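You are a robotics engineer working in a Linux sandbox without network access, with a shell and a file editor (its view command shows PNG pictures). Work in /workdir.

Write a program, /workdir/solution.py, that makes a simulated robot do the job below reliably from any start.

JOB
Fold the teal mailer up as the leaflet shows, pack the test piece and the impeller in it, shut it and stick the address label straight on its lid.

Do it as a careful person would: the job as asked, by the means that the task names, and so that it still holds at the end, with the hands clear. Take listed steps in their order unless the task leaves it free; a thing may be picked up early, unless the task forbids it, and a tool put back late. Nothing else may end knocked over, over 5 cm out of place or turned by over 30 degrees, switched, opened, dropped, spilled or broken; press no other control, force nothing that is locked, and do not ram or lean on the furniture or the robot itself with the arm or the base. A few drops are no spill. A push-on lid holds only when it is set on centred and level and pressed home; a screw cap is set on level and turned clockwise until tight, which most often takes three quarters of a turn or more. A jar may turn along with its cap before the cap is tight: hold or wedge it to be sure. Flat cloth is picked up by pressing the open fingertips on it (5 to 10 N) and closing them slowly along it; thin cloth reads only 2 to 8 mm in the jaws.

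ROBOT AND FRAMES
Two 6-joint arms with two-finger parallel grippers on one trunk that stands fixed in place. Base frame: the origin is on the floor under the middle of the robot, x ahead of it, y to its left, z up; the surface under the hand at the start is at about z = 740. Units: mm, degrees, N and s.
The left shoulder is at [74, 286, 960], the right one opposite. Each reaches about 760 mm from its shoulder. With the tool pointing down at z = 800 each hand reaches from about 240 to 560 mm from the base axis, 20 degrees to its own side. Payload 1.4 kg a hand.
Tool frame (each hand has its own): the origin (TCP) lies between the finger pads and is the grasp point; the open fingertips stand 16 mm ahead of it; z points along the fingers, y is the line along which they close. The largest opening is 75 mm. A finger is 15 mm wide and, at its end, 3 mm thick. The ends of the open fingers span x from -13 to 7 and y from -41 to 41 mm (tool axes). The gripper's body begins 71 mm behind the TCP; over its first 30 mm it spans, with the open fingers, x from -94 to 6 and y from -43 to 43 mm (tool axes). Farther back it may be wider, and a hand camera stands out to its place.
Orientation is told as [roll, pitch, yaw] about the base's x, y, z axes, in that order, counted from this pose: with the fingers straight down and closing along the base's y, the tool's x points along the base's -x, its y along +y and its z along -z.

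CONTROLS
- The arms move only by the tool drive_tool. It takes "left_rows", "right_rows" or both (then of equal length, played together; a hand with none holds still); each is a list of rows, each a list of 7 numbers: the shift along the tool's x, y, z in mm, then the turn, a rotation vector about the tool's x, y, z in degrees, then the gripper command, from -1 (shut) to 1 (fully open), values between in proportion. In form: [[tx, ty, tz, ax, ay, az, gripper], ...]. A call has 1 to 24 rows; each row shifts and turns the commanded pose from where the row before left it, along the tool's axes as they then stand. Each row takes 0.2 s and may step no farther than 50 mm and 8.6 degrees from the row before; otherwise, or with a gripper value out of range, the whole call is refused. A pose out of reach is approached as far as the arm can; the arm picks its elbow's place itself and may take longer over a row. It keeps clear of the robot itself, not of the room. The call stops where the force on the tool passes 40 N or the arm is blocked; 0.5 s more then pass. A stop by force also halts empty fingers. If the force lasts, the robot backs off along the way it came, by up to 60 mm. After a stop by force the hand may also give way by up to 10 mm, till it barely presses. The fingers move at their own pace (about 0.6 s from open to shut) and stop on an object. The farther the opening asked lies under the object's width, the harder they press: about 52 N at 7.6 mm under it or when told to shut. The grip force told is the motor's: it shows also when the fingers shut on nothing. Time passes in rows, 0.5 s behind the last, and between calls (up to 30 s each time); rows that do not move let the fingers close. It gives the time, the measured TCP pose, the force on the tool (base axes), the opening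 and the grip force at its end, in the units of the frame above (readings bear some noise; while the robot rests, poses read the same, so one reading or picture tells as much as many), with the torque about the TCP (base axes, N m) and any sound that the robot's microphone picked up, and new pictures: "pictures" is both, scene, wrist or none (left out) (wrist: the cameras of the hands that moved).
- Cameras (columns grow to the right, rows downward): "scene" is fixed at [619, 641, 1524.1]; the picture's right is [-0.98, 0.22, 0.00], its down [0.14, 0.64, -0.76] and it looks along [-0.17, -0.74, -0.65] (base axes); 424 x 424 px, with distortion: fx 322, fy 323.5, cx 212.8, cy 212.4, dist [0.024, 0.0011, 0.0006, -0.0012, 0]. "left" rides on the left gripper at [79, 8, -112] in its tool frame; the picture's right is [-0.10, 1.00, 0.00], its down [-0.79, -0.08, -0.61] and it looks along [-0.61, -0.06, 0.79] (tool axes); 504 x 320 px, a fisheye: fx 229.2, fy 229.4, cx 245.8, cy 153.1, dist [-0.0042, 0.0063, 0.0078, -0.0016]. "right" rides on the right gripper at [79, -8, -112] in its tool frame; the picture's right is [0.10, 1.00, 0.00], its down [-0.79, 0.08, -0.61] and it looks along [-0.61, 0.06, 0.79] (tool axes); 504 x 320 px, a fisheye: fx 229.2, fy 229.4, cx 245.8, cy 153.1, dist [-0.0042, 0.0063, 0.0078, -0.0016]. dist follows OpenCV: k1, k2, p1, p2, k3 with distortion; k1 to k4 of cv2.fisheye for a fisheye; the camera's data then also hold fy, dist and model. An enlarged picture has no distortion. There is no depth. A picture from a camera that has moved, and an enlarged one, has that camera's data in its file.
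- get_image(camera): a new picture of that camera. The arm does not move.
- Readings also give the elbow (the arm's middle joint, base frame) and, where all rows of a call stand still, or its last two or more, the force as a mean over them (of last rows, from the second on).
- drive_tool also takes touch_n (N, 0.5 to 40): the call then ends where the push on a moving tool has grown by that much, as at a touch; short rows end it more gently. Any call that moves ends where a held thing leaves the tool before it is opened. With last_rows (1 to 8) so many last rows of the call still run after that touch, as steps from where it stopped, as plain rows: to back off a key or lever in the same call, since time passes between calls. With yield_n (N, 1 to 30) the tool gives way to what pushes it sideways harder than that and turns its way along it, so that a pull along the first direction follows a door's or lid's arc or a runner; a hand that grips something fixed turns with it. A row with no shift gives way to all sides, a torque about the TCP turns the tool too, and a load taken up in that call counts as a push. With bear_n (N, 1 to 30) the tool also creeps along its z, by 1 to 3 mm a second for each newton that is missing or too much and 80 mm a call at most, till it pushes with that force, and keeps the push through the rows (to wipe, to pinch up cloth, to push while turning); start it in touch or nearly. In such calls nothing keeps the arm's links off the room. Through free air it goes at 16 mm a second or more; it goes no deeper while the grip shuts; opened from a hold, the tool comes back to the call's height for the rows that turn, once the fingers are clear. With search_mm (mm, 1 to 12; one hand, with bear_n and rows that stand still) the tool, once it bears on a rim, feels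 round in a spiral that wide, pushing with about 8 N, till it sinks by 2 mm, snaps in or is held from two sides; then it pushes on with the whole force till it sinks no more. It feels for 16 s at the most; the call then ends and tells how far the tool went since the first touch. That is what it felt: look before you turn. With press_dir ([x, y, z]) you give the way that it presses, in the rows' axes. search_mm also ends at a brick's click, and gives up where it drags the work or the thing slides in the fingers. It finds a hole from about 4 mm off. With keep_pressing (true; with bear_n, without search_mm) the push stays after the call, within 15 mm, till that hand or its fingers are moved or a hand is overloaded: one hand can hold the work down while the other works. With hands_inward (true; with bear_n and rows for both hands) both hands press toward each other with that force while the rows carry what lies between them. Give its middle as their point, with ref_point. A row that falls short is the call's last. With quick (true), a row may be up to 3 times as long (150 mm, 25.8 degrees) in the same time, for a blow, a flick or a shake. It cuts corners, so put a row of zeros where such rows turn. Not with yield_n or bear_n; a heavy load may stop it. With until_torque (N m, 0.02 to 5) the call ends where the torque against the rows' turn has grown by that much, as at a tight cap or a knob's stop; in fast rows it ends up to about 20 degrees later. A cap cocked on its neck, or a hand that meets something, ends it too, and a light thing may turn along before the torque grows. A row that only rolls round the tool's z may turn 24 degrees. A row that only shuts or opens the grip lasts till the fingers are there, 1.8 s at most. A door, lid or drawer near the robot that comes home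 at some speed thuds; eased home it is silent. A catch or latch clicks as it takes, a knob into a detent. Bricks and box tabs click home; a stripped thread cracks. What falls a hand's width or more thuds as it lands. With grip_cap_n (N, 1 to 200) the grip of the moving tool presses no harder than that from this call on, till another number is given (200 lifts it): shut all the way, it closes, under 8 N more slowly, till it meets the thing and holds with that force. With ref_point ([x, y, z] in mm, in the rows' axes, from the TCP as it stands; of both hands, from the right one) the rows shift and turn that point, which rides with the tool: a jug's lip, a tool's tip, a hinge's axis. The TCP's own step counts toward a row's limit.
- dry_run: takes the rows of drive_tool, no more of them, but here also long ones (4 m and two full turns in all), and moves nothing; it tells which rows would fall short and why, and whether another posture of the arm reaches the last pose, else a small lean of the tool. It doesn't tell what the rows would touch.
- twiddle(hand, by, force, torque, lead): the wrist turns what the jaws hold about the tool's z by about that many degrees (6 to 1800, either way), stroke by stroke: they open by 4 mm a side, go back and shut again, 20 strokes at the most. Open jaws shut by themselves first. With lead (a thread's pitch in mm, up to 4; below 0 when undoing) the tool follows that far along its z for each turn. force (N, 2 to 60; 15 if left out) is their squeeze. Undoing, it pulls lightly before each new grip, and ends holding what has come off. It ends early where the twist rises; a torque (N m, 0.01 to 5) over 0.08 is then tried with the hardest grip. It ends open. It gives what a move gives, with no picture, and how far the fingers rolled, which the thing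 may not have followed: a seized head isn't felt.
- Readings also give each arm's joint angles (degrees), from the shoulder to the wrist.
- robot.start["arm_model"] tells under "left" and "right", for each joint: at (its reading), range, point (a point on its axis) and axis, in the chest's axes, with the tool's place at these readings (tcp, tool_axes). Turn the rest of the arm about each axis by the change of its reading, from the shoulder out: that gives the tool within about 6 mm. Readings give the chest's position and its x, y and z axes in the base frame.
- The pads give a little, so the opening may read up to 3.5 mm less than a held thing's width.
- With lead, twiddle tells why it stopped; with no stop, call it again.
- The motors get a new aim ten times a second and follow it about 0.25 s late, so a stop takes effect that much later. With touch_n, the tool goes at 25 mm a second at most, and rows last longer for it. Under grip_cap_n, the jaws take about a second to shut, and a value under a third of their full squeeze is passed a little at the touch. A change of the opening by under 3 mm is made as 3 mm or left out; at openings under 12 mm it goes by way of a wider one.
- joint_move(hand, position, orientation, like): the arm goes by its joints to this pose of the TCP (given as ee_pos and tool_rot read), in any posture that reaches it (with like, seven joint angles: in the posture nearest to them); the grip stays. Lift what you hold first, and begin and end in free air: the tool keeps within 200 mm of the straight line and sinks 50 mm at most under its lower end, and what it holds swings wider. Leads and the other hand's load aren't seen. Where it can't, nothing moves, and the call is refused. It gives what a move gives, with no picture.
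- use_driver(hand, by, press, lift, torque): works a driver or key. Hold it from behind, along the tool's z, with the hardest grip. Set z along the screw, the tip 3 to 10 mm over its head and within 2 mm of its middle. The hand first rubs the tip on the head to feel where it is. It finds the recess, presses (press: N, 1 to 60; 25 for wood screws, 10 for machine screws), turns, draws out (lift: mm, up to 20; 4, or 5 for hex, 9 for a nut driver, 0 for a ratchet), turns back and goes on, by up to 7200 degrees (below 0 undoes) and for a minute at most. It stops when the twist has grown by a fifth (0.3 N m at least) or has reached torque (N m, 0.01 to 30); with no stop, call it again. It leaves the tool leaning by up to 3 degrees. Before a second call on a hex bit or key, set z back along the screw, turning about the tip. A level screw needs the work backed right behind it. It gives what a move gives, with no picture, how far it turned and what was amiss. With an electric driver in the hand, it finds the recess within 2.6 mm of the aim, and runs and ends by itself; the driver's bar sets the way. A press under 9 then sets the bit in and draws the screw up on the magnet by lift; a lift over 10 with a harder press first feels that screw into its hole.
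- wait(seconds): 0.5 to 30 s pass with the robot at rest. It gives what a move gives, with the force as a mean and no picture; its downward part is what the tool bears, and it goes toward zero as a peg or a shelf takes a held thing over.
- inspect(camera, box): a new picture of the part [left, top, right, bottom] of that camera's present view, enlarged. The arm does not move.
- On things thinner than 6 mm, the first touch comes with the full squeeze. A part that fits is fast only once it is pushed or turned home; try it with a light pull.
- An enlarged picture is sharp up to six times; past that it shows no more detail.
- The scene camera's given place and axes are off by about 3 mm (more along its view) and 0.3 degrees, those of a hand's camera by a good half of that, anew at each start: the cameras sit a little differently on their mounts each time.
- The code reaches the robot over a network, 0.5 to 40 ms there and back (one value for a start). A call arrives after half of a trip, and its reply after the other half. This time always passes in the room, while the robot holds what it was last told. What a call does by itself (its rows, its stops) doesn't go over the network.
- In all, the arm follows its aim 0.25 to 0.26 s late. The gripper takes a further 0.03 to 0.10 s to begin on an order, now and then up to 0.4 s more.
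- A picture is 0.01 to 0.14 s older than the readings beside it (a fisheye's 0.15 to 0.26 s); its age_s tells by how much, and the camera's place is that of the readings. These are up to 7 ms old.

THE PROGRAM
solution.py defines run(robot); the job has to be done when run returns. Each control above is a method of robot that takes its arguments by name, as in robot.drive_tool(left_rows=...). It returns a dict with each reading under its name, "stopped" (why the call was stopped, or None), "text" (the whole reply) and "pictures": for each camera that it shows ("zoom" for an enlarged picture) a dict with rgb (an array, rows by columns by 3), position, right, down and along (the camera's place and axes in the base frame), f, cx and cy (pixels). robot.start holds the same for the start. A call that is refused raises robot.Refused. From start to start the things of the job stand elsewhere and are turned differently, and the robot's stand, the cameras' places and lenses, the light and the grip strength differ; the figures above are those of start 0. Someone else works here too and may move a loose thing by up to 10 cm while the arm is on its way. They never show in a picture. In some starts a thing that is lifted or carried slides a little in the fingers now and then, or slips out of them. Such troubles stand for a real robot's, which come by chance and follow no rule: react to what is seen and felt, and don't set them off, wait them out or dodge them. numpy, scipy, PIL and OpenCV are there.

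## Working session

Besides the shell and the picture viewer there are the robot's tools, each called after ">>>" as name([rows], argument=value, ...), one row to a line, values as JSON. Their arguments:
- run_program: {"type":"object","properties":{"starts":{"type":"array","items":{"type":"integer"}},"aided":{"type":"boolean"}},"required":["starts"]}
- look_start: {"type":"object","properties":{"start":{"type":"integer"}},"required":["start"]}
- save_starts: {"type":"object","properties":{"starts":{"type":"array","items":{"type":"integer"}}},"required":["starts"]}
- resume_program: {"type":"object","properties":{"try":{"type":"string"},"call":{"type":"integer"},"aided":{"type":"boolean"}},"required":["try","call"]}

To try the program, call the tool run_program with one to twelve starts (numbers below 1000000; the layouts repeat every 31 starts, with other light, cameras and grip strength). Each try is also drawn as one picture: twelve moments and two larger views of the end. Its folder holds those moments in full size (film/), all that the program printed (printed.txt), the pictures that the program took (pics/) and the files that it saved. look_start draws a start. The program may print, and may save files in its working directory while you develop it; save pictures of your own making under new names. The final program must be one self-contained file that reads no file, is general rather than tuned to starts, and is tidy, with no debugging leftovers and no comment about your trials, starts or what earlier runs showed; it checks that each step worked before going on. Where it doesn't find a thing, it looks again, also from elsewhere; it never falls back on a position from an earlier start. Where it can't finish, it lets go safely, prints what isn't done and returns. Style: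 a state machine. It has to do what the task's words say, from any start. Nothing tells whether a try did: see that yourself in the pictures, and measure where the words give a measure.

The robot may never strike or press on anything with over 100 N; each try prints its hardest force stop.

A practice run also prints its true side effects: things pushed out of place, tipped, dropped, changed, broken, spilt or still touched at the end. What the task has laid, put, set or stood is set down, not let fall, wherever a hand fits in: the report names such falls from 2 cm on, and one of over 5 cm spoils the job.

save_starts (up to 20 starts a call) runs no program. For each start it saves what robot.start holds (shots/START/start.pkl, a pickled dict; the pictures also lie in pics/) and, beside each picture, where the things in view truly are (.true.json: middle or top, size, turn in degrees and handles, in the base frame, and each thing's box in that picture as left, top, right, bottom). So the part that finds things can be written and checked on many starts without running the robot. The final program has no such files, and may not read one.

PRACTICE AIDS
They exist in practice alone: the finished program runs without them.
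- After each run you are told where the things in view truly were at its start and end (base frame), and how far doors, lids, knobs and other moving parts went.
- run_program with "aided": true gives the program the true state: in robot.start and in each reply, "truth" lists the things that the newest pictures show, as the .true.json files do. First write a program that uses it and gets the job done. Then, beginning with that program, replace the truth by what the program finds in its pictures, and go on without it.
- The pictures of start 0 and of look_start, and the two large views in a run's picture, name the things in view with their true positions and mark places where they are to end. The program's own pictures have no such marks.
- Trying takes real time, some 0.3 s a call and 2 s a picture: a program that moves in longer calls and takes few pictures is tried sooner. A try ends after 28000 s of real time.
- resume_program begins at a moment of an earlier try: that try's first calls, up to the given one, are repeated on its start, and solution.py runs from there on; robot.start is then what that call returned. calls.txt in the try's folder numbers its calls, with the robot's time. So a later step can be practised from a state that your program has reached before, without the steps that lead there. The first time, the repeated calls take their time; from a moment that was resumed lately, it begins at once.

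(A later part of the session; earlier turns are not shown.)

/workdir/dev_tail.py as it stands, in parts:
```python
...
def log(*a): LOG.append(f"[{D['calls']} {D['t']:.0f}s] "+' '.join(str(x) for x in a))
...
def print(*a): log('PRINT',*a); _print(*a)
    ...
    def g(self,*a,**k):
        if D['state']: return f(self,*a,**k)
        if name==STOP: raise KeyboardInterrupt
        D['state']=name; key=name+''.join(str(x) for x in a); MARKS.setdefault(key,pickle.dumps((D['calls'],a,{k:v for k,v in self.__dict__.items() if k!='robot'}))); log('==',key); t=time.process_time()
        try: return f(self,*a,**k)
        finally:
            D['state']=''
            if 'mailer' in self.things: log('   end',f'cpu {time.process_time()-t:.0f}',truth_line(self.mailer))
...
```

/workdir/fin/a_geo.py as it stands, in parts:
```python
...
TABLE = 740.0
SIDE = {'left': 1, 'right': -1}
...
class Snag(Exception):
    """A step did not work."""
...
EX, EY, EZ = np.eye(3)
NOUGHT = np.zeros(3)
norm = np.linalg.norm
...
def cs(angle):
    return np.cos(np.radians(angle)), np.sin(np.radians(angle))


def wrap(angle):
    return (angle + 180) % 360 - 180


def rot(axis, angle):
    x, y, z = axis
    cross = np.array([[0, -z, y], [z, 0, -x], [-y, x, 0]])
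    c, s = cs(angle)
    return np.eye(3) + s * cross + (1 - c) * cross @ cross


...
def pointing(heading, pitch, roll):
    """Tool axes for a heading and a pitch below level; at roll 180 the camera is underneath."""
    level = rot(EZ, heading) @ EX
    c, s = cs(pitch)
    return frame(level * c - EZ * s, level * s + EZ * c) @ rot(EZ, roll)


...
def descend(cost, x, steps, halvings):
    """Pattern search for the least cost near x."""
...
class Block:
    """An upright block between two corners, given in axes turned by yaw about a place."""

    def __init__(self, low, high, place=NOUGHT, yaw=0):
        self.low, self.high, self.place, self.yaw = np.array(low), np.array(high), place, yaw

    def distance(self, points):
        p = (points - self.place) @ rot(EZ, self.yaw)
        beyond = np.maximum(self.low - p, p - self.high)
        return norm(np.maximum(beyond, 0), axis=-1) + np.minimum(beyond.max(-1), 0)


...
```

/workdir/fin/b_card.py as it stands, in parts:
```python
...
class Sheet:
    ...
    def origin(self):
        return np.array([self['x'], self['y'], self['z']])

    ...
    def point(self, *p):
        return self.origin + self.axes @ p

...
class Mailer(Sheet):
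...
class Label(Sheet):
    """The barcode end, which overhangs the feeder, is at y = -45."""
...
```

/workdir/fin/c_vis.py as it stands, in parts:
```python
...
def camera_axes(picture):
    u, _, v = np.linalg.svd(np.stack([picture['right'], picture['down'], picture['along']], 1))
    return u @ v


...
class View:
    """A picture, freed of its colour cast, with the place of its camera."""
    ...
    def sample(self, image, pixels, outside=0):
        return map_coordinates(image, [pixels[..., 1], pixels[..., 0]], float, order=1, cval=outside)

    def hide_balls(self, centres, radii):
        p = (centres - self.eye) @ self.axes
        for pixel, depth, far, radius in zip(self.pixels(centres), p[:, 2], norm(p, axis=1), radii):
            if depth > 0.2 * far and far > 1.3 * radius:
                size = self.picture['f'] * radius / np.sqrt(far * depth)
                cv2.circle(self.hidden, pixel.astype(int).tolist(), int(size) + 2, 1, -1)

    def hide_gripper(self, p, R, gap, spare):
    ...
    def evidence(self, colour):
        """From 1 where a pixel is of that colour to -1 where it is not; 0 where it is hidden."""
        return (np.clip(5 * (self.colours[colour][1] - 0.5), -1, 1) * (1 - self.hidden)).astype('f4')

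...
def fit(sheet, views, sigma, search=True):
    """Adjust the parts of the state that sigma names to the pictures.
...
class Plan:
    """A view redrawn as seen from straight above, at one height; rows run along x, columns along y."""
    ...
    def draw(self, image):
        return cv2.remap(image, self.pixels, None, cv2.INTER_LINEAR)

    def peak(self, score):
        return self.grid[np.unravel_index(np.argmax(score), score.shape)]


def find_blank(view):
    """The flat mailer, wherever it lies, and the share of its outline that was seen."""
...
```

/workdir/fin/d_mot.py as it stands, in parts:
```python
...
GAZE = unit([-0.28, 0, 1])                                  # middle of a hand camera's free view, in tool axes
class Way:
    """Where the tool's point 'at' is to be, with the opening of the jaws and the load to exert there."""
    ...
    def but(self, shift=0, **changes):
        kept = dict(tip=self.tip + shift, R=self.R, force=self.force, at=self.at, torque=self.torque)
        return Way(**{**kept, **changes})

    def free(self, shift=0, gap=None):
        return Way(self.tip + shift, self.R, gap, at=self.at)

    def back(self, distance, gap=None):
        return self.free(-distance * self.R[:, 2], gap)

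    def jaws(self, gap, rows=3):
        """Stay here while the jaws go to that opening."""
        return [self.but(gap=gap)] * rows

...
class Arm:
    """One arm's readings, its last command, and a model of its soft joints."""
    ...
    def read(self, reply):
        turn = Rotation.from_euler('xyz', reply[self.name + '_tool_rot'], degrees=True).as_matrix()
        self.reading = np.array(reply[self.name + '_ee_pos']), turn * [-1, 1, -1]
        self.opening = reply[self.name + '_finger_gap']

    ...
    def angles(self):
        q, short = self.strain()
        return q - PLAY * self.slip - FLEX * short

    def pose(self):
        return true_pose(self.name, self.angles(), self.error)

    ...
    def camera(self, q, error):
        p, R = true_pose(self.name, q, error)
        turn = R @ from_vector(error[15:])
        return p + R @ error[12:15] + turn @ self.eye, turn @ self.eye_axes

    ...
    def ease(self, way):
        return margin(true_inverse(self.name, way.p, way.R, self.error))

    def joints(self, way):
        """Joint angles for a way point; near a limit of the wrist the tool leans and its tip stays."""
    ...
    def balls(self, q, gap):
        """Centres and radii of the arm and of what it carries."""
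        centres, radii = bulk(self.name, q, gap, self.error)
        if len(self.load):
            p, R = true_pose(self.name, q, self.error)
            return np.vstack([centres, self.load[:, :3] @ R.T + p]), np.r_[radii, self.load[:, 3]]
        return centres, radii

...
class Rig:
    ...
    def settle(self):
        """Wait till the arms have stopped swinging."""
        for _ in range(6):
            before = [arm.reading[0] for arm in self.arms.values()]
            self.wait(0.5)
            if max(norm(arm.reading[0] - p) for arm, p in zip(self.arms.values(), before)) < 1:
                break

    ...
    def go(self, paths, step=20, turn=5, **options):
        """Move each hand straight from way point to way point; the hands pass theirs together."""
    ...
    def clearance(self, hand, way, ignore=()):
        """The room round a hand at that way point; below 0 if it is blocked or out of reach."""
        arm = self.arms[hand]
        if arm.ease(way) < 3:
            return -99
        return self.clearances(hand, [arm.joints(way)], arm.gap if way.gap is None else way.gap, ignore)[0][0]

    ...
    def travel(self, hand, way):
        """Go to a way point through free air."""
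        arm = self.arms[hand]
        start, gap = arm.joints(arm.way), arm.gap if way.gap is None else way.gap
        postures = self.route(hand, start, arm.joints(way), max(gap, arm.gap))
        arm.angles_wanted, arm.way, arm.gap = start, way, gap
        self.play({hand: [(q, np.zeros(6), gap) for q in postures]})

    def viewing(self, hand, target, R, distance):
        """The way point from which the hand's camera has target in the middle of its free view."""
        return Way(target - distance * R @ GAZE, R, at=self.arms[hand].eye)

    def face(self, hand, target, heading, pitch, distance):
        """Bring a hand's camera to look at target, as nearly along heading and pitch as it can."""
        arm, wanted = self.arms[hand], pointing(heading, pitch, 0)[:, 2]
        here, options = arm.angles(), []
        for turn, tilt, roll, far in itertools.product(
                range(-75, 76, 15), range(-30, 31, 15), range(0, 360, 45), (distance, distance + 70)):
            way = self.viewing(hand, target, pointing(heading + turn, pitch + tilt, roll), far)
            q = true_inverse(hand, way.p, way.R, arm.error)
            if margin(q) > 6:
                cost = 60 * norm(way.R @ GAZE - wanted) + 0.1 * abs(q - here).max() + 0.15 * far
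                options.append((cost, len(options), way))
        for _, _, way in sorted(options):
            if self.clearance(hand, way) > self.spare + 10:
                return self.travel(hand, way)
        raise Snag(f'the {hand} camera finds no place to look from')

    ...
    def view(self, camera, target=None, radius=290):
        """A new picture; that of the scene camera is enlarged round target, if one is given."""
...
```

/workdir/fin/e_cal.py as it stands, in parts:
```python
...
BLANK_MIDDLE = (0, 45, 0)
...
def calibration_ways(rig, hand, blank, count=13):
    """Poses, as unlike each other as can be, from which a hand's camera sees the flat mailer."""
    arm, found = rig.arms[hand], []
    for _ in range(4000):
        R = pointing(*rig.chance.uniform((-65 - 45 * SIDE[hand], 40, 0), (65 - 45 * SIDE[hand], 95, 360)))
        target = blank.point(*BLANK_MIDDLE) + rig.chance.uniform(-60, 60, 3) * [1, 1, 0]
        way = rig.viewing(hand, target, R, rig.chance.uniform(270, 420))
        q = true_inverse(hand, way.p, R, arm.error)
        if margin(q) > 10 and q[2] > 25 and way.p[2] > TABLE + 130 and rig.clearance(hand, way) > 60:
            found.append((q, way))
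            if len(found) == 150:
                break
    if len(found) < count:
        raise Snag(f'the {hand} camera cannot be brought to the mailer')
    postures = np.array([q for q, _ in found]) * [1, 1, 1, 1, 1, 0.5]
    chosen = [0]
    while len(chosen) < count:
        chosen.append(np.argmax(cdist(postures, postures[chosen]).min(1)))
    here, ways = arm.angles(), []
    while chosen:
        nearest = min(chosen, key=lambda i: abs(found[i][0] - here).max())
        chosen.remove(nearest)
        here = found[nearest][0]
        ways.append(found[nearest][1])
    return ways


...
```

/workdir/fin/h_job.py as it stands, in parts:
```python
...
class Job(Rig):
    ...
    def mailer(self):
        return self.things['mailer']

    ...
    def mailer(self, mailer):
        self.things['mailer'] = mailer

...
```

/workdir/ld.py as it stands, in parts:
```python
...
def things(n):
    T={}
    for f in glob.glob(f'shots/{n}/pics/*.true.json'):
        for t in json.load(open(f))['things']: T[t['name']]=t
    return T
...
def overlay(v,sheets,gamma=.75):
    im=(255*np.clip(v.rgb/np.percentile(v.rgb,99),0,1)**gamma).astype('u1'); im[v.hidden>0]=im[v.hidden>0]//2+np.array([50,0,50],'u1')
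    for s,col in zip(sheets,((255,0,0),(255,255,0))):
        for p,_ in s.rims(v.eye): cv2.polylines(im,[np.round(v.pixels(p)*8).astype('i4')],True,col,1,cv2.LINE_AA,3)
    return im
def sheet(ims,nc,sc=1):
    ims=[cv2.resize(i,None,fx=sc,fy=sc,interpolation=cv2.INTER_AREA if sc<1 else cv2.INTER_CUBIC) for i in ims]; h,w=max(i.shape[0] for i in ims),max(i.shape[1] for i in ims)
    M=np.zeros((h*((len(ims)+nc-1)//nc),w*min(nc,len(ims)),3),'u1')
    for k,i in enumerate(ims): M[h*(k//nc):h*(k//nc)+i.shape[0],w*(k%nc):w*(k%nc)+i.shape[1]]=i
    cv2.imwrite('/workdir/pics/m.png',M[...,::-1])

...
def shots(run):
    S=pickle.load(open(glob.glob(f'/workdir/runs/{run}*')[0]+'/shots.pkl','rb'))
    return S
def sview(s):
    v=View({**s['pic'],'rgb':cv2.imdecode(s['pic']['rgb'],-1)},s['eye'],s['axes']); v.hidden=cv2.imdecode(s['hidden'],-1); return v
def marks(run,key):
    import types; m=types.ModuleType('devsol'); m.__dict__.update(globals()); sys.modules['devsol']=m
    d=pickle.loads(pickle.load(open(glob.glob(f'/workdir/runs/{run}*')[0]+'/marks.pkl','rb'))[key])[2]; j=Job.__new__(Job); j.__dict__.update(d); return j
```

View /workdir/pics/m.png

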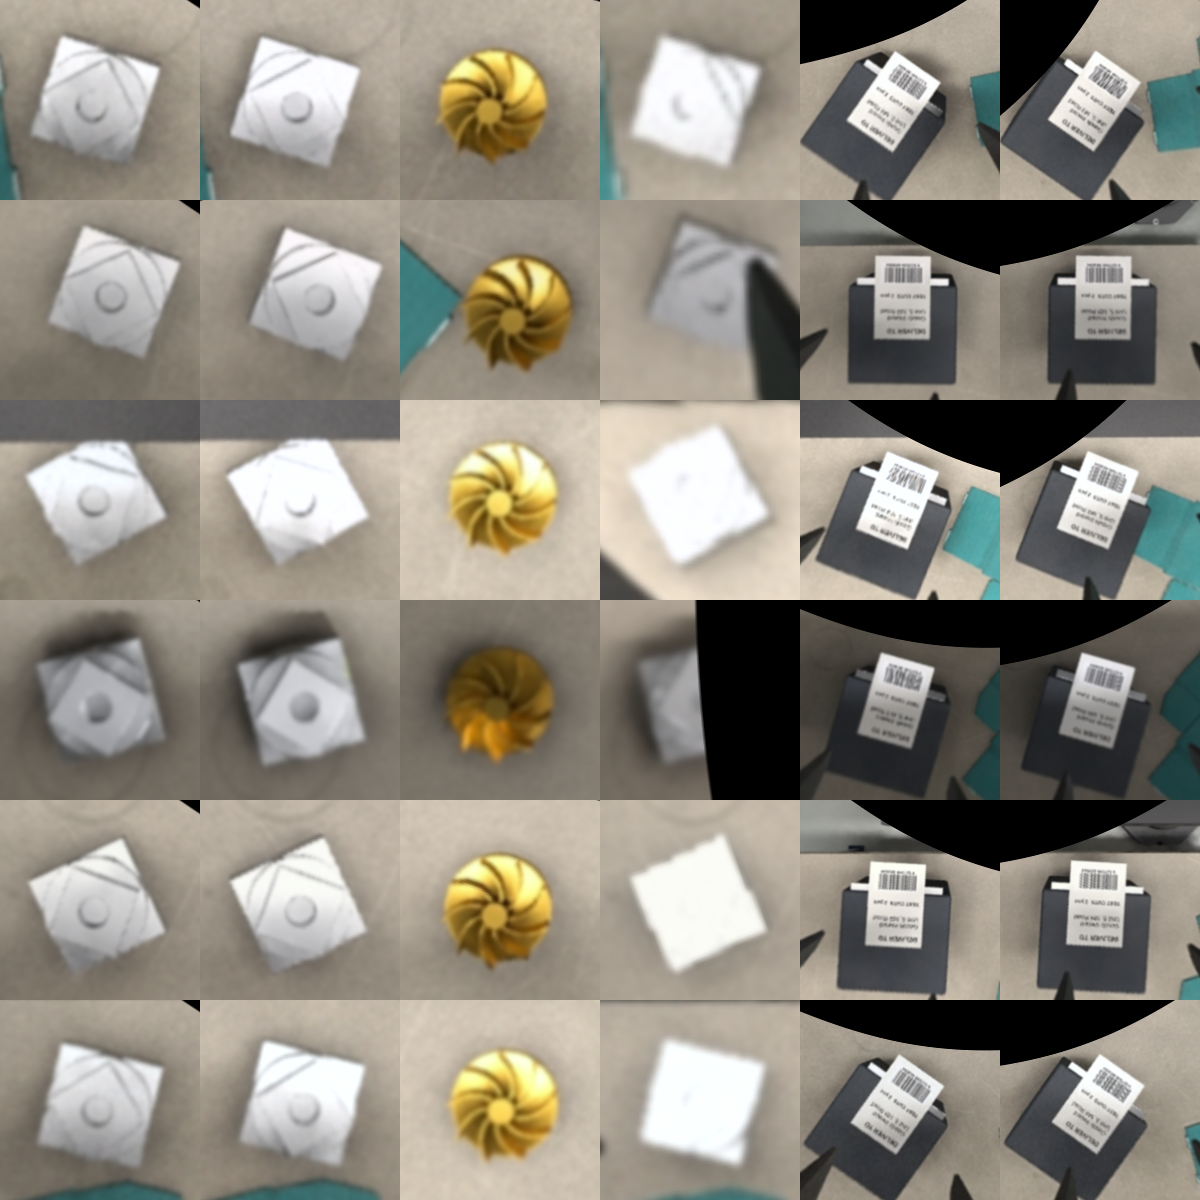

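```bash
cd /workdir && cat > fin/c_x_find.py <<'E'
class Part(Block):
    """The test piece or the impeller."""

    def __init__(self, place, yaw=0):
        super().__init__((-26, -26, 0), (26, 26, 18), np.array([place[0], place[1], TABLE]), yaw)


def ring(inner, outer, step):
    """A kernel that takes the mean between two radii."""
    line = np.arange(-int(outer / step), int(outer / step) + 1) * step
    radius = np.hypot(*np.meshgrid(line, line))
    inside = ((radius >= inner) & (radius <= outer)).astype('f4')
    return inside / inside.sum()


def find_part(view, name):
    """Where that part seems to be, and how sure that is, from 0 to 1."""
    plan = Plan(view, TABLE + 8, (130, 760), (-150, 680), 2.5)
    red, green, blue = np.moveaxis(plan.rgb + 5, -1, 0)
    warmth, bright = (red - blue) / (red + blue), np.log(red + green + blue)
    teal = (green - red) / (green + red) > 0.1
    bare = (plan.seen & (warmth > 0.04) & (warmth < 0.16)).astype('f4')
    nearby = cv2.GaussianBlur(bare, (0, 0), 25) + 1e-6
    warmer, brighter = (image - cv2.GaussianBlur(image * bare, (0, 0), 25) / nearby for image in (warmth, bright))
    if name == 'impeller':
        mark = np.clip((warmer - 0.06) / 0.1, 0, 1)
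    else:
        mark = np.clip(np.maximum(-warmer / 0.04, brighter / 0.25) - 0.4, 0, 1) * (brighter > -0.55) * (warmer < 0.03) * ~teal
    mark = (mark * plan.seen).astype('f4')
    seen = cv2.filter2D(plan.seen.astype('f4'), -1, ring(0, 50, plan.step))
    score = (cv2.filter2D(mark, -1, ring(0, 27, plan.step)) - 1.5 * cv2.filter2D(mark, -1, ring(40, 54, plan.step)))
    score *= (seen > 0.85) * (cv2.filter2D(bare, -1, ring(40, 54, plan.step)) > 0.3)
    place = plan.peak(cv2.GaussianBlur(score, (0, 0), 2))
    if name == 'impeller':
        return Part(place), score.max()

    def contrast(x):
        """The step in colour across the sides of a square."""
        sides = np.array([(26 + depth, along, 0) for depth in (-3, 3) for along in range(-21, 22, 6)])
        pixels = view.pixels(place + [x[0], x[1], 0] + np.array([sides @ rot(EZ, -x[2] - 90 * k) for k in range(4)]))
        colour = np.log(np.stack([view.sample(view.rgb[..., c], pixels) for c in (0, 2)]) + 5)
        red_step, blue_step = (colour[..., :8] - colour[..., 8:])
        return -np.minimum(abs(blue_step) + 3 * np.maximum(blue_step - red_step, 0), 0.7).mean()

    x, _ = min((descend(contrast, np.array([0, 0, yaw]), [3, 3, 6], 2) for yaw in range(0, 90, 15)), key=lambda t: t[1])
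    return Part(place + [x[0], x[1], 0], x[2]), score.max()


FEEDER_TOP = TABLE + 75


def find_label(view):
    """The label on its feeder, and how sure that is, from 0 to 1."""
    plan = Plan(view, FEEDER_TOP, (100, 760), (-680, 0), 4.0)
    grey = np.log(plan.rgb.max(2) + 5).astype('f4')
    dark = (grey < np.percentile(grey[plan.seen], 70) - 0.55) & plan.seen
    light = ~dark & plan.seen & (plan.rgb[..., 0] > 0.85 * plan.rgb[..., 1])
    x, y = np.meshgrid(*[np.arange(-108, 109, plan.step)] * 2, indexing='ij')
    best = -np.inf, None
    for yaw in range(0, 360, 8):
        c, s = cs(yaw)
        across, along = abs(c * x + s * y), c * y - s * x
        paper = ((across < 28) & (along > -14) & (along < 43)).astype('f4')
        body = ((across < 56) & (along > -10) & (along < 90) & ((across > 33) | (along > 48))).astype('f4')
        score = (cv2.filter2D(light.astype('f4'), -1, paper / paper.sum())
                 * cv2.filter2D(dark.astype('f4'), -1, body / body.sum()))
        if score.max() > best[0]:
            best = score.max(), Label(**dict(zip('xyz', plan.peak(score))), yaw=wrap(yaw))
    return fit(best[1], [view], dict(x=5, y=5, yaw=4), search=False)[0], best[0]


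E
cat > /tmp/v13.py <<'E'
exec(open('/workdir/ld.py').read())
V=[]
for n in (0,3,4,6,9,11):
    j=marks(f'060_start{n}','collect')
    for i,s in enumerate(shots(f'060_start{n}')):
        h=s['name']; v=sview(s)
        if h!='scene': v.eye,v.axes=j.arms[h].camera(s['q'][h],j.arms[h].error)
        if s['state']=='collect' or i%3==0: V.append((n,i,h,v,np.array([j.mailer['x'],j.mailer['y']])-things(n)['teal mailer']['centre'][:2]))
for n in range(31):
    r=pickle.load(open(f'shots/{n}/start.pkl','rb'))
    for h in ('left','right','scene'):
        pic=r['pictures'][h]; v=View(pic,pic['position'],camera_axes(pic))
        for k in SIDE:
            a=Arm(k,r); v.hide_gripper(*a.pose(),75,3 if k==h else 5)
            if k!=h: c,rr=a.balls(a.angles(),75); v.hide_balls(c[:80],rr[:80])
        V.append((n,-1,h,v,np.zeros(2)))
name=sys.argv[1]; good=[];bad=[];miss=[]
for n,i,h,v,off in V:
    if (h=='right')!=(name=='address label') and h!='scene': continue
    t=things(n)[name]; c=np.array(t['centre']); c[:2]+=off
    if name=='address label': p,sc=find_label(v); e=p.origin[:2]-c[:2]; dy=wrap(p['yaw']-t['yaw'])
    else: p,sc=find_part(v,name); e=p.place[:2]-c[:2]; dy=(p.yaw-t['yaw']+45)%90-45
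    ringp=c+45*np.array([[*cs(a),0] for a in range(0,360,45)]); vis=(v.sample(v.hidden,v.pixels(ringp),1)==0).all()
    ok=norm(e)<(15 if i>=0 else 50)
    if ok: good.append((sc,norm(e),dy,i,h,n))
    elif sc>.25: bad.append((n,i,h[0],round(float(sc),2),(e+c[:2]).round().tolist()))
    if vis and h!='scene' and (not ok or sc<.5): miss.append((n,i,h[0],round(float(sc),2),bool(ok)))
G=np.array([g[:3] for g in good if g[3]>=0 and g[4]!='scene']); print(name,len(good),'score pct',np.percentile([g[0] for g in good],[2,10,50])*100,'err',np.percentile(G[:,1],[50,90,100]),'yaw',np.percentile(abs(G[:,2]),[50,90,100])); print(' bad',bad); print(' miss',miss)
E
python3 /tmp/v13.py 'test piece' & python3 /tmp/v13.py impeller; wait; python3 /tmp/v13.py 'address label'
```

```text
impeller 83 score pct [ 8.2 73.9 96.8] err [ 4.3  7.5 11.7] yaw [12. 45. 45.]
 bad [(0, 32, 'l', 0.77, [448.0, 202.0]), (0, 33, 'l', 0.61, [448.0, 198.0]), (3, 34, 'l', 0.74, [640.0, 225.0]), (3, 36, 'l', 0.86, [622.0, 238.0]), (4, 3, 'l', 0.36, [418.0, 335.0]), (6, 32, 'l', 0.28, [458.0, 392.0]), (6, 33, 'l', 0.75, [415.0, 408.0]), (9, 9, 'l', 0.6, [392.0, 315.0]), (9, 30, 'l', 0.51, [390.0, 312.0]), (9, 33, 'l', 0.71, [398.0, 325.0]), (11, 34, 'l', 0.31, [420.0, 442.0]), (27, -1, 'l', 0.95, [412.0, 410.0])]
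 miss [(3, 36, 'l', 0.86, False), (27, -1, 'l', 0.95, False)]
test piece 90 score pct [54.3 62.2 94.1] err [ 3.   5.4 14.7] yaw [1.  3.  4.5]
 bad [(0, 12, 'l', 0.35, [277.0, 34.0]), (3, 0, 's', 0.39, [657.0, 188.0]), (3, 3, 'l', 0.39, [275.0, -58.0]), (3, 6, 'l', 0.6, [272.0, 247.0]), (3, 31, 'l', 0.3, [260.0, 251.0]), (3, 36, 'l', 0.97, [517.0, 312.0]), (4, 3, 'l', 0.36, [748.0, 76.0]), (4, 9, 'l', 0.43, [181.0, 31.0]), (4, 12, 'l', 0.64, [129.0, -48.0]), (4, 30, 'l', 0.52, [130.0, 318.0]), (4, 32, 'l', 0.41, [709.0, 4.0]), (4, 35, 'l', 0.72, [133.0, 254.0]), (4, 36, 'l', 0.66, [131.0, 250.0]), (6, 3, 'l', 0.46, [250.0, -93.0]), (6, 9, 'l', 0.31, [253.0, 268.0]), (6, 30, 'l', 0.26, [276.0, 268.0]), (9, 0, 's', 0.47, [556.0, 171.0]), (9, 32, 'l', 0.67, [696.0, 680.0]), (9, 36, 'l', 0.65, [245.0, 674.0]), (11, 9, 'l', 0.83, [206.0, -149.0]), (11, 36, 'l', 0.43, [229.0, 298.0]), (3, -1, 'l', 0.33, [272.0, 632.0]), (3, -1, 's', 0.38, [679.0, 138.0]), (4, -1, 'l', 0.48, [733.0, 650.0]), (7, -1, 'l', 0.43, [258.0, 627.0]), (9, -1, 's', 0.48, [556.0, 171.0]), (10, -1, 'l', 0.55, [320.0, 42.0]), (15, -1, 'l', 0.85, [705.0, 635.0]), (16, -1, 'l', 0.73, [754.0, 575.0]), (18, -1, 'l', 0.46, [289.0, 410.0]), (20, -1, 'l', 0.49, [704.0, 638.0]), (24, -1, 'l', 0.53, [388.0, 668.0]), (29, -1, 's', 0.48, [184.0, 496.0])]
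 miss [(4, 12, 'l', 0.64, False), (4, 35, 'l', 0.72, False)]
address label 58 score pct [58.5 73.4 94.9] err [1.9 3.1 6.5] yaw [0.9 1.3 2.3]
 bad [(0, 0, 's', 0.84, [488.0, -509.0]), (0, 15, 'r', 0.68, [228.0, -28.0]), (0, 18, 'r', 0.86, [238.0, -267.0]), (0, 21, 'r', 0.69, [174.0, -425.0]), (0, 24, 'r', 0.8, [199.0, -368.0]), (0, 27, 'r', 0.86, [213.0, -275.0]), (0, 37, 'r', 0.72, [216.0, -108.0]), (3, 15, 'r', 0.69, [657.0, -4.0]), (3, 18, 'r', 0.79, [231.0, -168.0]), (3, 21, 'r', 0.64, [756.0, -70.0]), (3, 24, 'r', 0.9, [207.0, -158.0]), (3, 27, 'r', 0.88, [209.0, -158.0]), (4, 0, 's', 0.6, [363.0, -256.0]), (4, 15, 'r', 0.65, [223.0, -234.0]), (4, 18, 'r', 0.67, [213.0, -334.0]), (4, 24, 'r', 0.79, [212.0, -337.0]), (4, 27, 'r', 0.73, [226.0, -87.0]), (4, 38, 'r', 0.69, [215.0, -92.0]), (6, 15, 'r', 0.49, [736.0, -4.0]), (6, 18, 'r', 0.43, [748.0, -80.0]), (6, 21, 'r', 0.41, [553.0, -4.0]), (6, 24, 'r', 0.28, [256.0, -24.0]), (6, 27, 'r', 0.69, [236.0, -150.0]), (6, 38, 'r', 0.73, [212.0, -120.0]), (9, 0, 's', 0.85, [101.0, -612.0]), (9, 15, 'r', 0.55, [665.0, -134.0]), (9, 18, 'r', 0.81, [220.0, -267.0]), (9, 21, 'r', 0.76, [221.0, -39.0]), (9, 24, 'r', 0.64, [585.0, -4.0]), (9, 37, 'r', 0.73, [218.0, -103.0]), (9, 38, 'r', 0.73, [218.0, -99.0]), (11, 0, 's', 0.68, [244.0, -512.0]), (11, 15, 'r', 0.58, [241.0, -7.0]), (11, 21, 'r', 0.61, [293.0, -102.0]), (11, 24, 'r', 0.41, [484.0, -153.0]), (4, -1, 's', 0.55, [356.0, -264.0]), (6, -1, 'r', 0.46, [292.0, -268.0]), (7, -1, 'r', 0.35, [152.0, -84.0]), (8, -1, 's', 0.78, [201.0, -360.0]), (9, -1, 'r', 0.66, [365.0, -432.0]), (9, -1, 's', 0.85, [101.0, -612.0]), (11, -1, 'r', 0.83, [584.0, -676.0]), (11, -1, 's', 0.69, [195.0, -333.0]), (12, -1, 'r', 0.81, [466.0, -394.0]), (13, -1, 'r', 0.41, [390.0, -311.0]), (13, -1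, 's', 0.72, [216.0, -332.0]), (15, -1, 'r', 0.64, [525.0, -610.0]), (16, -1, 's', 0.8, [205.0, -309.0]), (18, -1, 's', 0.76, [227.0, -264.0]), (19, -1, 'r', 0.66, [709.0, -609.0]), (19, -1, 's', 0.8, [213.0, -249.0]), (20, -1, 's', 0.68, [590.0, -336.0]), (21, -1, 's', 0.61, [280.0, -32.0]), (22, -1, 's', 0.63, [216.0, -31.0]), (23, -1, 's', 0.69, [100.0, -552.0]), (26, -1, 'r', 0.51, [334.0, -312.0]), (26, -1, 's', 0.87, [206.0, -383.0]), (27, -1, 'r', 0.63, [207.0, -135.0]), (27, -1, 's', 0.42, [323.0, -680.0]), (30, -1, 's', 0.67, [167.0, -531.0])]
 miss [(12, -1, 'r', 0.81, False), (19, -1, 'r', 0.66, False)]
```

```bash
cd /workdir && python3 - <<'E'
s=open('fin/c_x_find.py').read()
a=s.index("    mark = (mark * plan.seen)"); b=s.index("    if name == 'impeller':\n        return")
s=s[:a]+'''
    def mean(image, inner, outer):
        return cv2.filter2D((image * plan.seen).astype('f4'), -1, ring(inner, outer, plan.step))

    score = (mean(mark, 0, 27) - mean(mark, 40, 54)) * np.minimum(mean((bare > 0) | teal, 40, 54) / 0.7, 1)
    score *= mean(1, 0, 38) > 0.98
    place = plan.peak(cv2.GaussianBlur(score, (0, 0), 1.5))
'''+s[b:]
s=s.replace("Plan(view, TABLE + 8, (130, 760), (-150, 680), 2.5)","Plan(view, TABLE + (4 if name == 'impeller' else 8), (130, 760), (-150, 660), 2.5)")
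s=s.replace("""    x, _ = min((descend(contrast, np.array([0, 0, yaw]), [3, 3, 6], 2) for yaw in range(0, 90, 15)), key=lambda t: t[1])
    return Part(place + [x[0], x[1], 0], x[2]), score.max()""","""    x, cost = min((descend(contrast, np.array([0, 0, yaw]), [3, 3, 6], 2) for yaw in range(0, 90, 15)),
                  key=lambda trial: trial[1])
    return Part(place + [x[0], x[1], 0], x[2]), score.max() * min(-cost / 0.3, 1)""")
s=s.replace("""        side""","        side").replace("return -np.minimum(abs(blue_step) + 3 * np.maximum(blue_step - red_step, 0), 0.7).mean()","return -np.sqrt(np.minimum(abs(blue_step) + 3 * np.maximum(blue_step - red_step, 0), 0.7).mean(1)).mean() ** 2")
a=s.index("        across, along = abs("); b=s.index("        if score.max() > best[0]")
s=s[:a]+'''        across, along, score = c * x + s * y, c * y - s * x, 1
        for image, (left, right, near, far) in ((light, (-28, 28, -14, 43)), (dark, (-56, -34, -8, 48)),
                                                (dark, (34, 56, -8, 48)), (dark, (-56, 56, 50, 86))):
            patch = ((left < across) & (across < right) & (near < along) & (along < far)).astype('f4')
            score = score * cv2.filter2D(image.astype('f4'), -1, patch / patch.sum())
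'''+s[b:]
s=s.replace("light = ~dark & plan.seen & (plan.rgb[..., 0] > 0.85 * plan.rgb[..., 1])","light = ~dark & plan.seen & (abs(plan.rgb[..., 0] / (plan.rgb[..., 2] + 1) - 1) < 0.14)")
open('fin/c_x_find.py','w').write(s)
E
python3 /tmp/v13.py 'test piece' & python3 /tmp/v13.py impeller; wait; python3 /tmp/v13.py 'address label'
```

```text
impeller 82 score pct [15.2 82.8 97.5] err [ 5.7 10.1 14.7] yaw [12. 45. 45.]
 bad [(0, 32, 'l', 0.68, [450.0, 200.0]), (0, 33, 'l', 0.51, [452.0, 198.0]), (3, 34, 'l', 0.62, [642.0, 220.0]), (3, 36, 'l', 0.89, [625.0, 238.0]), (4, 3, 'l', 0.28, [420.0, 332.0]), (6, 33, 'l', 0.65, [420.0, 412.0]), (9, 9, 'l', 0.48, [400.0, 315.0]), (9, 30, 'l', 0.44, [392.0, 310.0]), (9, 33, 'l', 0.59, [405.0, 328.0]), (27, -1, 'l', 0.95, [415.0, 412.0])]
 miss [(3, 36, 'l', 0.89, False), (27, -1, 'l', 0.95, False)]
test piece 87 score pct [46.7 66.7 95.4] err [ 3.2  5.4 14.5] yaw [1.  3.  4.5]
 bad [(0, 12, 'l', 0.32, [235.0, -93.0]), (3, 0, 's', 0.27, [266.0, -3.0]), (3, 36, 'l', 0.97, [517.0, 312.0]), (4, 9, 'l', 0.38, [178.0, 29.0]), (4, 12, 'l', 0.72, [129.0, -56.0]), (4, 32, 'l', 0.27, [714.0, -37.0]), (4, 35, 'l', 0.78, [130.0, 250.0]), (4, 36, 'l', 0.68, [129.0, 254.0]), (6, 35, 'l', 0.3, [538.0, -67.0]), (9, 0, 's', 0.5, [556.0, 171.0]), (11, 9, 'l', 0.36, [202.0, -151.0]), (11, 36, 'l', 0.27, [229.0, 297.0]), (3, -1, 'l', 0.39, [259.0, 82.0]), (3, -1, 's', 0.31, [254.0, -1.0]), (4, -1, 'l', 0.7, [635.0, 670.0]), (9, -1, 's', 0.51, [556.0, 171.0]), (10, -1, 'l', 0.42, [322.0, 43.0]), (15, -1, 'l', 0.33, [705.0, 633.0]), (16, -1, 'l', 0.28, [440.0, 588.0]), (20, -1, 'l', 0.43, [384.0, 657.0]), (24, -1, 's', 0.3, [226.0, -56.0]), (25, -1, 's', 0.37, [283.0, -75.0])]
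 miss [(4, 12, 'l', 0.72, False), (4, 35, 'l', 0.78, False)]
address label 60 score pct [10.3 24.5 89.5] err [1.9 3.1 6.5] yaw [0.8 1.2 2.3]
 bad [(0, 0, 's', 0.48, [495.0, -494.0]), (0, 18, 'r', 0.78, [240.0, -259.0]), (0, 21, 'r', 0.33, [192.0, -444.0]), (0, 24, 'r', 0.65, [201.0, -378.0]), (0, 27, 'r', 0.78, [215.0, -267.0]), (0, 37, 'r', 0.29, [188.0, -120.0]), (3, 18, 'r', 0.29, [216.0, -175.0]), (3, 21, 'r', 0.45, [211.0, -25.0]), (3, 24, 'r', 0.74, [208.0, -156.0]), (3, 27, 'r', 0.82, [209.0, -157.0]), (4, 24, 'r', 0.26, [204.0, -331.0]), (4, 27, 'r', 0.3, [196.0, -91.0]), (6, 27, 'r', 0.26, [229.0, -159.0]), (6, 38, 'r', 0.38, [424.0, -204.0]), (9, 0, 's', 0.78, [100.0, -608.0]), (9, 18, 'r', 0.73, [208.0, -264.0]), (9, 21, 'r', 0.35, [197.0, -53.0]), (9, 24, 'r', 0.31, [272.0, -441.0]), (9, 37, 'r', 0.3, [188.0, -112.0]), (9, 38, 'r', 0.3, [188.0, -104.0]), (11, 0, 's', 0.63, [196.0, -337.0]), (11, 21, 'r', 0.35, [220.0, -111.0]), (11, 37, 'r', 0.49, [457.0, -269.0]), (8, -1, 's', 0.69, [197.0, -355.0]), (9, -1, 's', 0.78, [101.0, -608.0]), (11, -1, 'r', 0.56, [596.0, -676.0]), (11, -1, 's', 0.65, [196.0, -337.0]), (12, -1, 'r', 0.59, [468.0, -391.0]), (16, -1, 's', 0.44, [180.0, -304.0]), (18, -1, 's', 0.37, [200.0, -272.0]), (19, -1, 's', 0.43, [183.0, -246.0]), (20, -1, 's', 0.45, [188.0, -392.0]), (23, -1, 's', 0.26, [189.0, -344.0]), (24, -1, 's', 0.37, [180.0, -203.0]), (26, -1, 's', 0.81, [206.0, -372.0])]
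 miss [(2, -1, 'r', 0.12, True), (12, -1, 'r', 0.59, False), (19, -1, 'r', 0.23, True), (24, -1, 'r', 0.25, True)]
```

```bash
cd /workdir && sed -i "s/TABLE + (4 if name == 'impeller' else 8), (130, 760), (-150, 660), 2.5/TABLE + 10, (130, 760), (-150, 640), 2.5/" fin/c_x_find.py && cat > /tmp/v14.py <<'E'
exec(open('/workdir/ld.py').read())
ims=[]
for n in (0,3,4,6,9,11):
    T=things(n); j=marks(f'060_start{n}','collect'); off=np.array([j.mailer['x'],j.mailer['y']])-T['teal mailer']['centre'][:2]; S=[s for s in shots(f'060_start{n}') if s['state']=='collect']; o=''
    for i,s in enumerate(S):
        v=sview(s)
        for name in (('test piece',) if i in(3,4) else ('impeller',) if i in (5,6) else ('address label',) if i>6 else ('test piece','impeller')):
            c=np.array(T[name]['centre'][:2])+off
            if i>6: p,sc=find_label(v); e=p.origin[:2]-c
            else: p,sc=find_part(v,name); e=p.place[:2]-c
            o+=f' {name[0]}{sc:.2f}/{norm(e):.0f}'
            if i in(7,8) and (sc<.6 or norm(e)>8): ims.append(overlay(v,[p]))
        o+=' |'
    print(n,o)
sheet(ims[:6],3,.8)
E
python3 /tmp/v14.py
```

```text
0  t0.94/3 i0.99/4 | t0.36/591 i0.99/5 | t0.94/2 i0.66/22 | t0.96/2 | t0.96/2 | i0.97/2 | i0.95/5 | a0.29/464 | a0.81/2 | a0.98/1 | a1.00/1 |
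3  t0.40/6 i0.98/10 | t0.17/276 i0.00/648 | t0.99/4 i0.98/9 | t0.98/4 | t0.99/4 | i0.96/9 | i0.84/27 | a0.96/2 | a0.90/2 | a1.00/3 | a0.96/2 |
4  t0.62/3 i0.16/38 | t0.72/4 i0.85/6 | t0.22/512 i0.00/569 | t0.69/1 | t0.70/1 | i0.81/4 | i0.86/4 | a0.00/43 | a0.24/256 | a0.99/2 | a0.96/0 |
6  t0.16/66 i-0.00/610 | t0.94/3 i0.99/4 | t0.04/456 i0.16/40 | t0.90/4 | t0.94/4 | i0.99/3 | i0.99/3 | a0.50/2 | a0.38/19 | a0.94/1 | a0.69/2 |
9  t0.98/4 i0.43/23 | t0.98/3 i0.94/6 | t0.29/481 i0.00/541 | t0.98/3 | t0.99/5 | i0.93/4 | i0.96/4 | a0.30/327 | a0.30/335 | a1.00/2 | a0.93/2 |
11  t0.69/3 i0.00/659 | t0.94/2 i0.96/5 | t0.07/443 i0.86/9 | t0.85/1 | t0.91/2 | i0.87/3 | i0.90/3 | a0.49/22 | a0.59/4 | a0.94/3 | a0.90/2 |
```

View /workdir/pics/m.png

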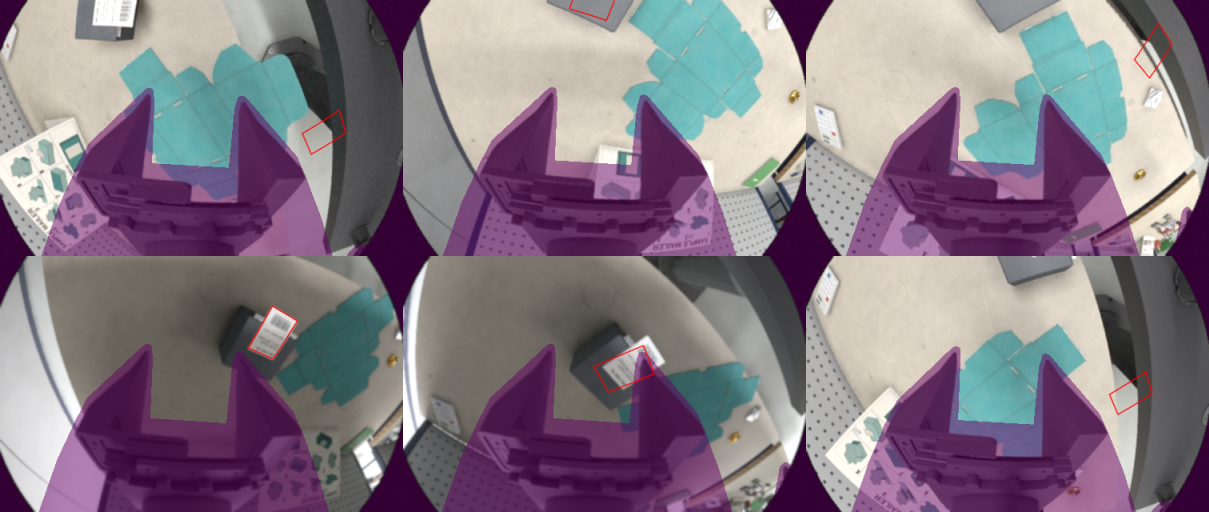

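```bash
cd /workdir && python3 - <<'E'
import re
s=open('fin/a_geo.py').read()
s=s.replace("turned by yaw about a place","turned by yaw about its origin").replace("place=NOUGHT","origin=NOUGHT").replace("self.place, self.yaw = np.array(low), np.array(high), place, yaw","self.origin, self.yaw = np.array(low), np.array(high), origin, yaw").replace("points - self.place","points - self.origin")
open('fin/a_geo.py','w').write(s)
s=open('fin/c_x_find.py').read()
s=s.replace("""def find_part(view, name):
    \"\"\"Where that part seems to be, and how sure that is, from 0 to 1.\"\"\"
    plan = Plan(view, TABLE + 10, (130, 760), (-150, 640), 2.5)
    red, green, blue = np.moveaxis(plan.rgb + 5, -1, 0)
    warmth, bright = (red - blue) / (red + blue), np.log(red + green + blue)
    teal = (green - red) / (green + red) > 0.1
    bare = (plan.seen & (warmth > 0.04) & (warmth < 0.16)).astype('f4')
    nearby = cv2.GaussianBlur(bare, (0, 0), 25) + 1e-6
    warmer, brighter = (image - cv2.GaussianBlur(image * bare, (0, 0), 25) / nearby for image in (warmth, bright))
""","""def table_tones(plan):
    \"\"\"Where a plan has the table's hue, and how much warmer and brighter it is than the table nearby.\"\"\"
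    red, green, blue = np.moveaxis(plan.rgb + 5, -1, 0)
    warmth, bright = (red - blue) / (red + blue), np.log(red + green + blue)
    bare = (plan.seen & (warmth > 0.03) & (warmth < 0.16)).astype('f4')
    nearby = cv2.GaussianBlur(bare, (0, 0), 25) + 1e-6
    return bare, *(image - cv2.GaussianBlur(image * bare, (0, 0), 25) / nearby for image in (warmth, bright))


def is_bare(view, place, radius=52):
    plan = Plan(view, TABLE, *((middle - radius, middle + radius) for middle in place[:2]), 2.5)
    bare, _, brighter = table_tones(plan)
    return np.mean(bare * (abs(brighter) < 0.35)) > 0.93


def find_part(view, name):
    \"\"\"Where that part seems to be, and how sure that is, from 0 to 1.\"\"\"
    plan = Plan(view, TABLE + 10, (130, 760), (-150, 700), 2.5)
    bare, warmer, brighter = table_tones(plan)
    teal = plan.draw(view.evidence('teal')) > -0.9
""")
open('fin/c_x_find.py','w').write(s)
s=open('fin/d_mot.py').read()
s=s.replace('''    def face(self, hand, target, heading, pitch, distance):
        """Bring a hand's camera to look at target, as nearly along heading and pitch as it can."""''','''    def face(self, hand, target, heading, pitch, distance):
        """Bring an empty hand's camera to look at target, as nearly along heading and pitch as it can."""''')
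s=s.replace("return Way(target - distance * R @ GAZE, R, at=self.arms[hand].eye)","return Way(target - distance * R @ GAZE, R, 0, at=self.arms[hand].eye)")
open('fin/d_mot.py','w').write(s)
s=open('fin/e_cal.py').read().replace("rig.clearance(hand, way) > 60","rig.clearance(hand, way) > 50"); open('fin/e_cal.py','w').write(s)
E
cat > fin/h_job.py <<'E'
# ------------------------------------------------- the job: getting ready

PLACE = dict(x=8, y=8, yaw=4)
SEARCH = {'left': [(420, 260), (290, 190), (560, 260), (420, 400), (420, 90), (280, 380), (600, 420), (600, 90),
                   (280, 20), (450, 540)],
          'right': [(400, -380), (280, -380), (520, -380), (420, -240), (400, -500), (280, -240), (560, -240)]}


class Preparing(Rig):
    """Calibrates, finds the things, and lays the flat mailer where both hands can work on it."""

    @property
    def mailer(self):
        return self.things['mailer']

    @mailer.setter
    def mailer(self, mailer):
        self.things['mailer'] = mailer

    def suppose(self, **state):
        self.mailer = self.mailer.but(**state)

    def aside(self, hand):
        self.travel(hand, Way(np.array([320, 400 * SIDE[hand], 970]), pointing(0, 80, 180), 0))

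    def look(self, hand, target, heading, pitch, distance):
        self.face(hand, target, heading, pitch, distance)
        self.settle()
        return self.view(hand)

    def measure(self, sigma, *cameras):
        """Fit the mailer to new pictures; if it is not in place, it is looked for farther round."""
        self.settle()
        views = [self.view(camera, self.mailer.point(0, 30, 40)) for camera in cameras]
        mailer, _, seen = fit(self.mailer, views, sigma)
        if seen < 0.5:
            moved = fit(self.mailer, views, dict(x=50, y=50, yaw=20))[0]
            mailer, _, seen = max((mailer, 0, seen), fit(moved, views, sigma), key=lambda result: result[2])
        if seen < 0.3:
            raise Snag('the mailer is not as it should be')
        self.mailer = mailer

    def spot_blank(self):
        """The flat mailer as the scene camera shows it, and the enlarged view."""
        blank, seen = find_blank(self.view('scene'))
        if seen < 0.4:
            for hand in SIDE:
                self.travel(hand, Way(np.array([250, 300 * SIDE[hand], 1100]), pointing(0, 70, 180)))
            blank, seen = find_blank(self.view('scene'))
        if seen < 0.4:
            raise Snag('the flat mailer is not to be seen')
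        view = self.view('scene', blank.point(*BLANK_MIDDLE))
        return fit(blank, [view], dict(x=5, y=5, yaw=2))[0], view

    def calibrate(self):
        self.things['feeder'] = Block((0, -900, 0), (900, -100, FEEDER_TOP))
        self.mailer, scene_view = self.spot_blank()
        pictures = {hand: [] for hand in SIDE}
        self.aside('right')
        for hand in SIDE:
            for way in calibration_ways(self, hand, self.mailer):
                self.travel(hand, way)
                self.settle()
                pictures[hand].append((self.arms[hand].angles(), self.view(hand)))
            self.aside(hand)
        blank, _ = self.spot_blank()
        if max(norm(blank.point(0, y, 0) - self.mailer.point(0, y, 0)) for y in (-120, 280)) > 8:
            raise Snag('the mailer was moved')
        self.mailer, miss = calibrate(self, self.mailer, pictures, scene_view)
        if miss > 1.2:
            raise Snag('the pictures do not agree')
        self.spare = 20

    def seek(self, name, last=None):
        """Look at place after place; what is glimpsed counts once a close look finds it there again."""
        hand = 'right' if name == 'label' else 'left'
        finder = find_label if name == 'label' else functools.partial(find_part, name=name)
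        for place in [last] * (last is not None) + [np.array([*xy, TABLE]) for xy in SEARCH[hand]]:
            found, sure = finder(self.look(hand, place, 0, 80, 350))
            for heading in (20, -20):
                if sure < 0.3:
                    break
                glimpsed = found
                found, sure = finder(self.look(hand, glimpsed.origin, heading, 82, 235))
                if sure > 0.5 and norm(found.origin - glimpsed.origin) < 15:
                    return found
        raise Snag(f'the {name} is not to be found')

    def find_feeder(self, last=None):
        self.label = label = self.seek('label', last)
        self.things['feeder'] = Block((-62, -47, -75), (62, 97, 1), label.origin, label['yaw'])
        self.edge = max(label.point(x, y, 0)[1] for x in (-60, 60) for y in (-21, 95))

    def find_things(self):
        self.find_feeder()
        self.aside('right')
        for name in PARTS:
            self.things[name] = self.seek(name)

    def creasing_place(self):
        return Mailer(x=415, y=np.clip(self.edge + 345, 110, 225), yaw=180)

    def folding_place(self):
        return Mailer(x=420, y=max(self.edge + 280, 55), yaw=-90)

    def turning_place(self):
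        return np.array([465, max(self.edge + 300, 60), TABLE])

    def grips(self, name, pitches, rolls):
        """The ways in which the left hand can take a part, the best first."""
        part = self.things[name]
        headings = part.yaw + np.arange(0, 360, 90 if name == 'test piece' else 15)
        rated = []
        for heading, pitch, roll in itertools.product(headings, pitches, rolls):
            way = Way(part.origin + 5 * EZ, pointing(heading, pitch, roll), 75)
            room = min(self.clearance('left', way.free(8 * EZ, 75), (name, 'mailer')),
                       self.clearance('left', way.back(100, 75)) - 10)
            if room > 2 and self.arms['left'].ease(way) > 3:
                rated.append((min(room, 8) + 0.1 * min(self.arms['left'].ease(way), 30), pitch, roll, way))
        return [entry[1:] for entry in sorted(rated, key=lambda entry: -entry[0])]

    def pick(self, name, way):
        """Take a part, if it still lies where it was seen."""
        arm = self.arms['left']
        self.travel('left', way.back(100, 75))
        self.go({'left': [way.back(45)]})
        self.settle()
        part, sure = find_part(self.view('left'), name)
        if sure < 0.3 or norm(part.origin - self.things[name].origin) > 22:
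            raise Snag(f'the {name} is no longer there')
        self.go({'left': [way.back(12), way, *way.jaws(40), way.free(50 * EZ)]})
        if not 44 < arm.opening < 57:
            raise Snag(f'the {name} is not in the jaws')
        del self.things[name]
        arm.load = np.array([[0, 0, 12, 30]])

    def put(self, name, approach, way, gap, retreat):
        """Set the part in the left hand down."""
        arm = self.arms['left']
        self.travel('left', approach[0])
        if arm.opening > 44:
            self.go({'left': [*approach[1:], way.free(10 * EZ), way, way.but(force=-2 * EZ)]})
        if arm.opening < 44:
            raise Snag(f'the {name} has slipped out')
        arm.load = arm.load[:0]
        self.go({'left': [*way.jaws(gap), *retreat]})

    def in_the_way(self, place):
        return (norm(place - self.turning_place()) < 320 or place[1] < self.folding_place()['y'] + 300
                or place[0] < 545 and place[1] < self.creasing_place()['y'] + 330)

    def park(self, name):
        """Set a part down beyond the room that the folding needs."""
        spots = sorted((np.array([x, y, TABLE]) for x in range(370, 680, 30) for y in range(350, 620, 30)),
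                       key=lambda spot: spot[1] + 0.3 * abs(spot[0] - 560))
        others = [self.things[other] for other in PARTS if other != name]
        spots = [spot for spot in spots if not self.in_the_way(spot) and self.mailer.distance(spot[None]) > 60
                 and all(norm(spot - other.origin) > 105 for other in others)]
        view = None
        while True:
            self.things[name] = part = self.seek(name, self.things[name].origin) if view is None else part
            if not self.in_the_way(part.origin) and self.grips(name, [62], [180]):
                return
            break
        grips = self.grips(name, (62, 76, 90), (180, 0))
        for spot, (pitch, roll, way) in itertools.product(spots, grips[:12]):
            heading = np.degrees(np.arctan2(spot[1] - 300, spot[0] - 60))
            down = Way(spot + 5 * EZ, pointing(heading, pitch, roll))
            if min(self.arms['left'].ease(w) for w in (down, down.free(50 * EZ))) > 6 and self.arms['left'].joints(down)[2] > 30:
                if not any(spot is seen for seen in self.taken) and is_bare(self.look('left', spot, heading, 65, 300), spot):
                    break
                self.taken.append(spot)
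        else:
            raise Snag(f'there is no place for the {name}')
        self.last_seen = part.origin
        self.pick(name, way)
        self.put(name, [down.free(50 * EZ)], down, 75, [down.back(70)])
        self.things[name] = Part(spot, heading)


E
echo
```

```text
(no output)
```

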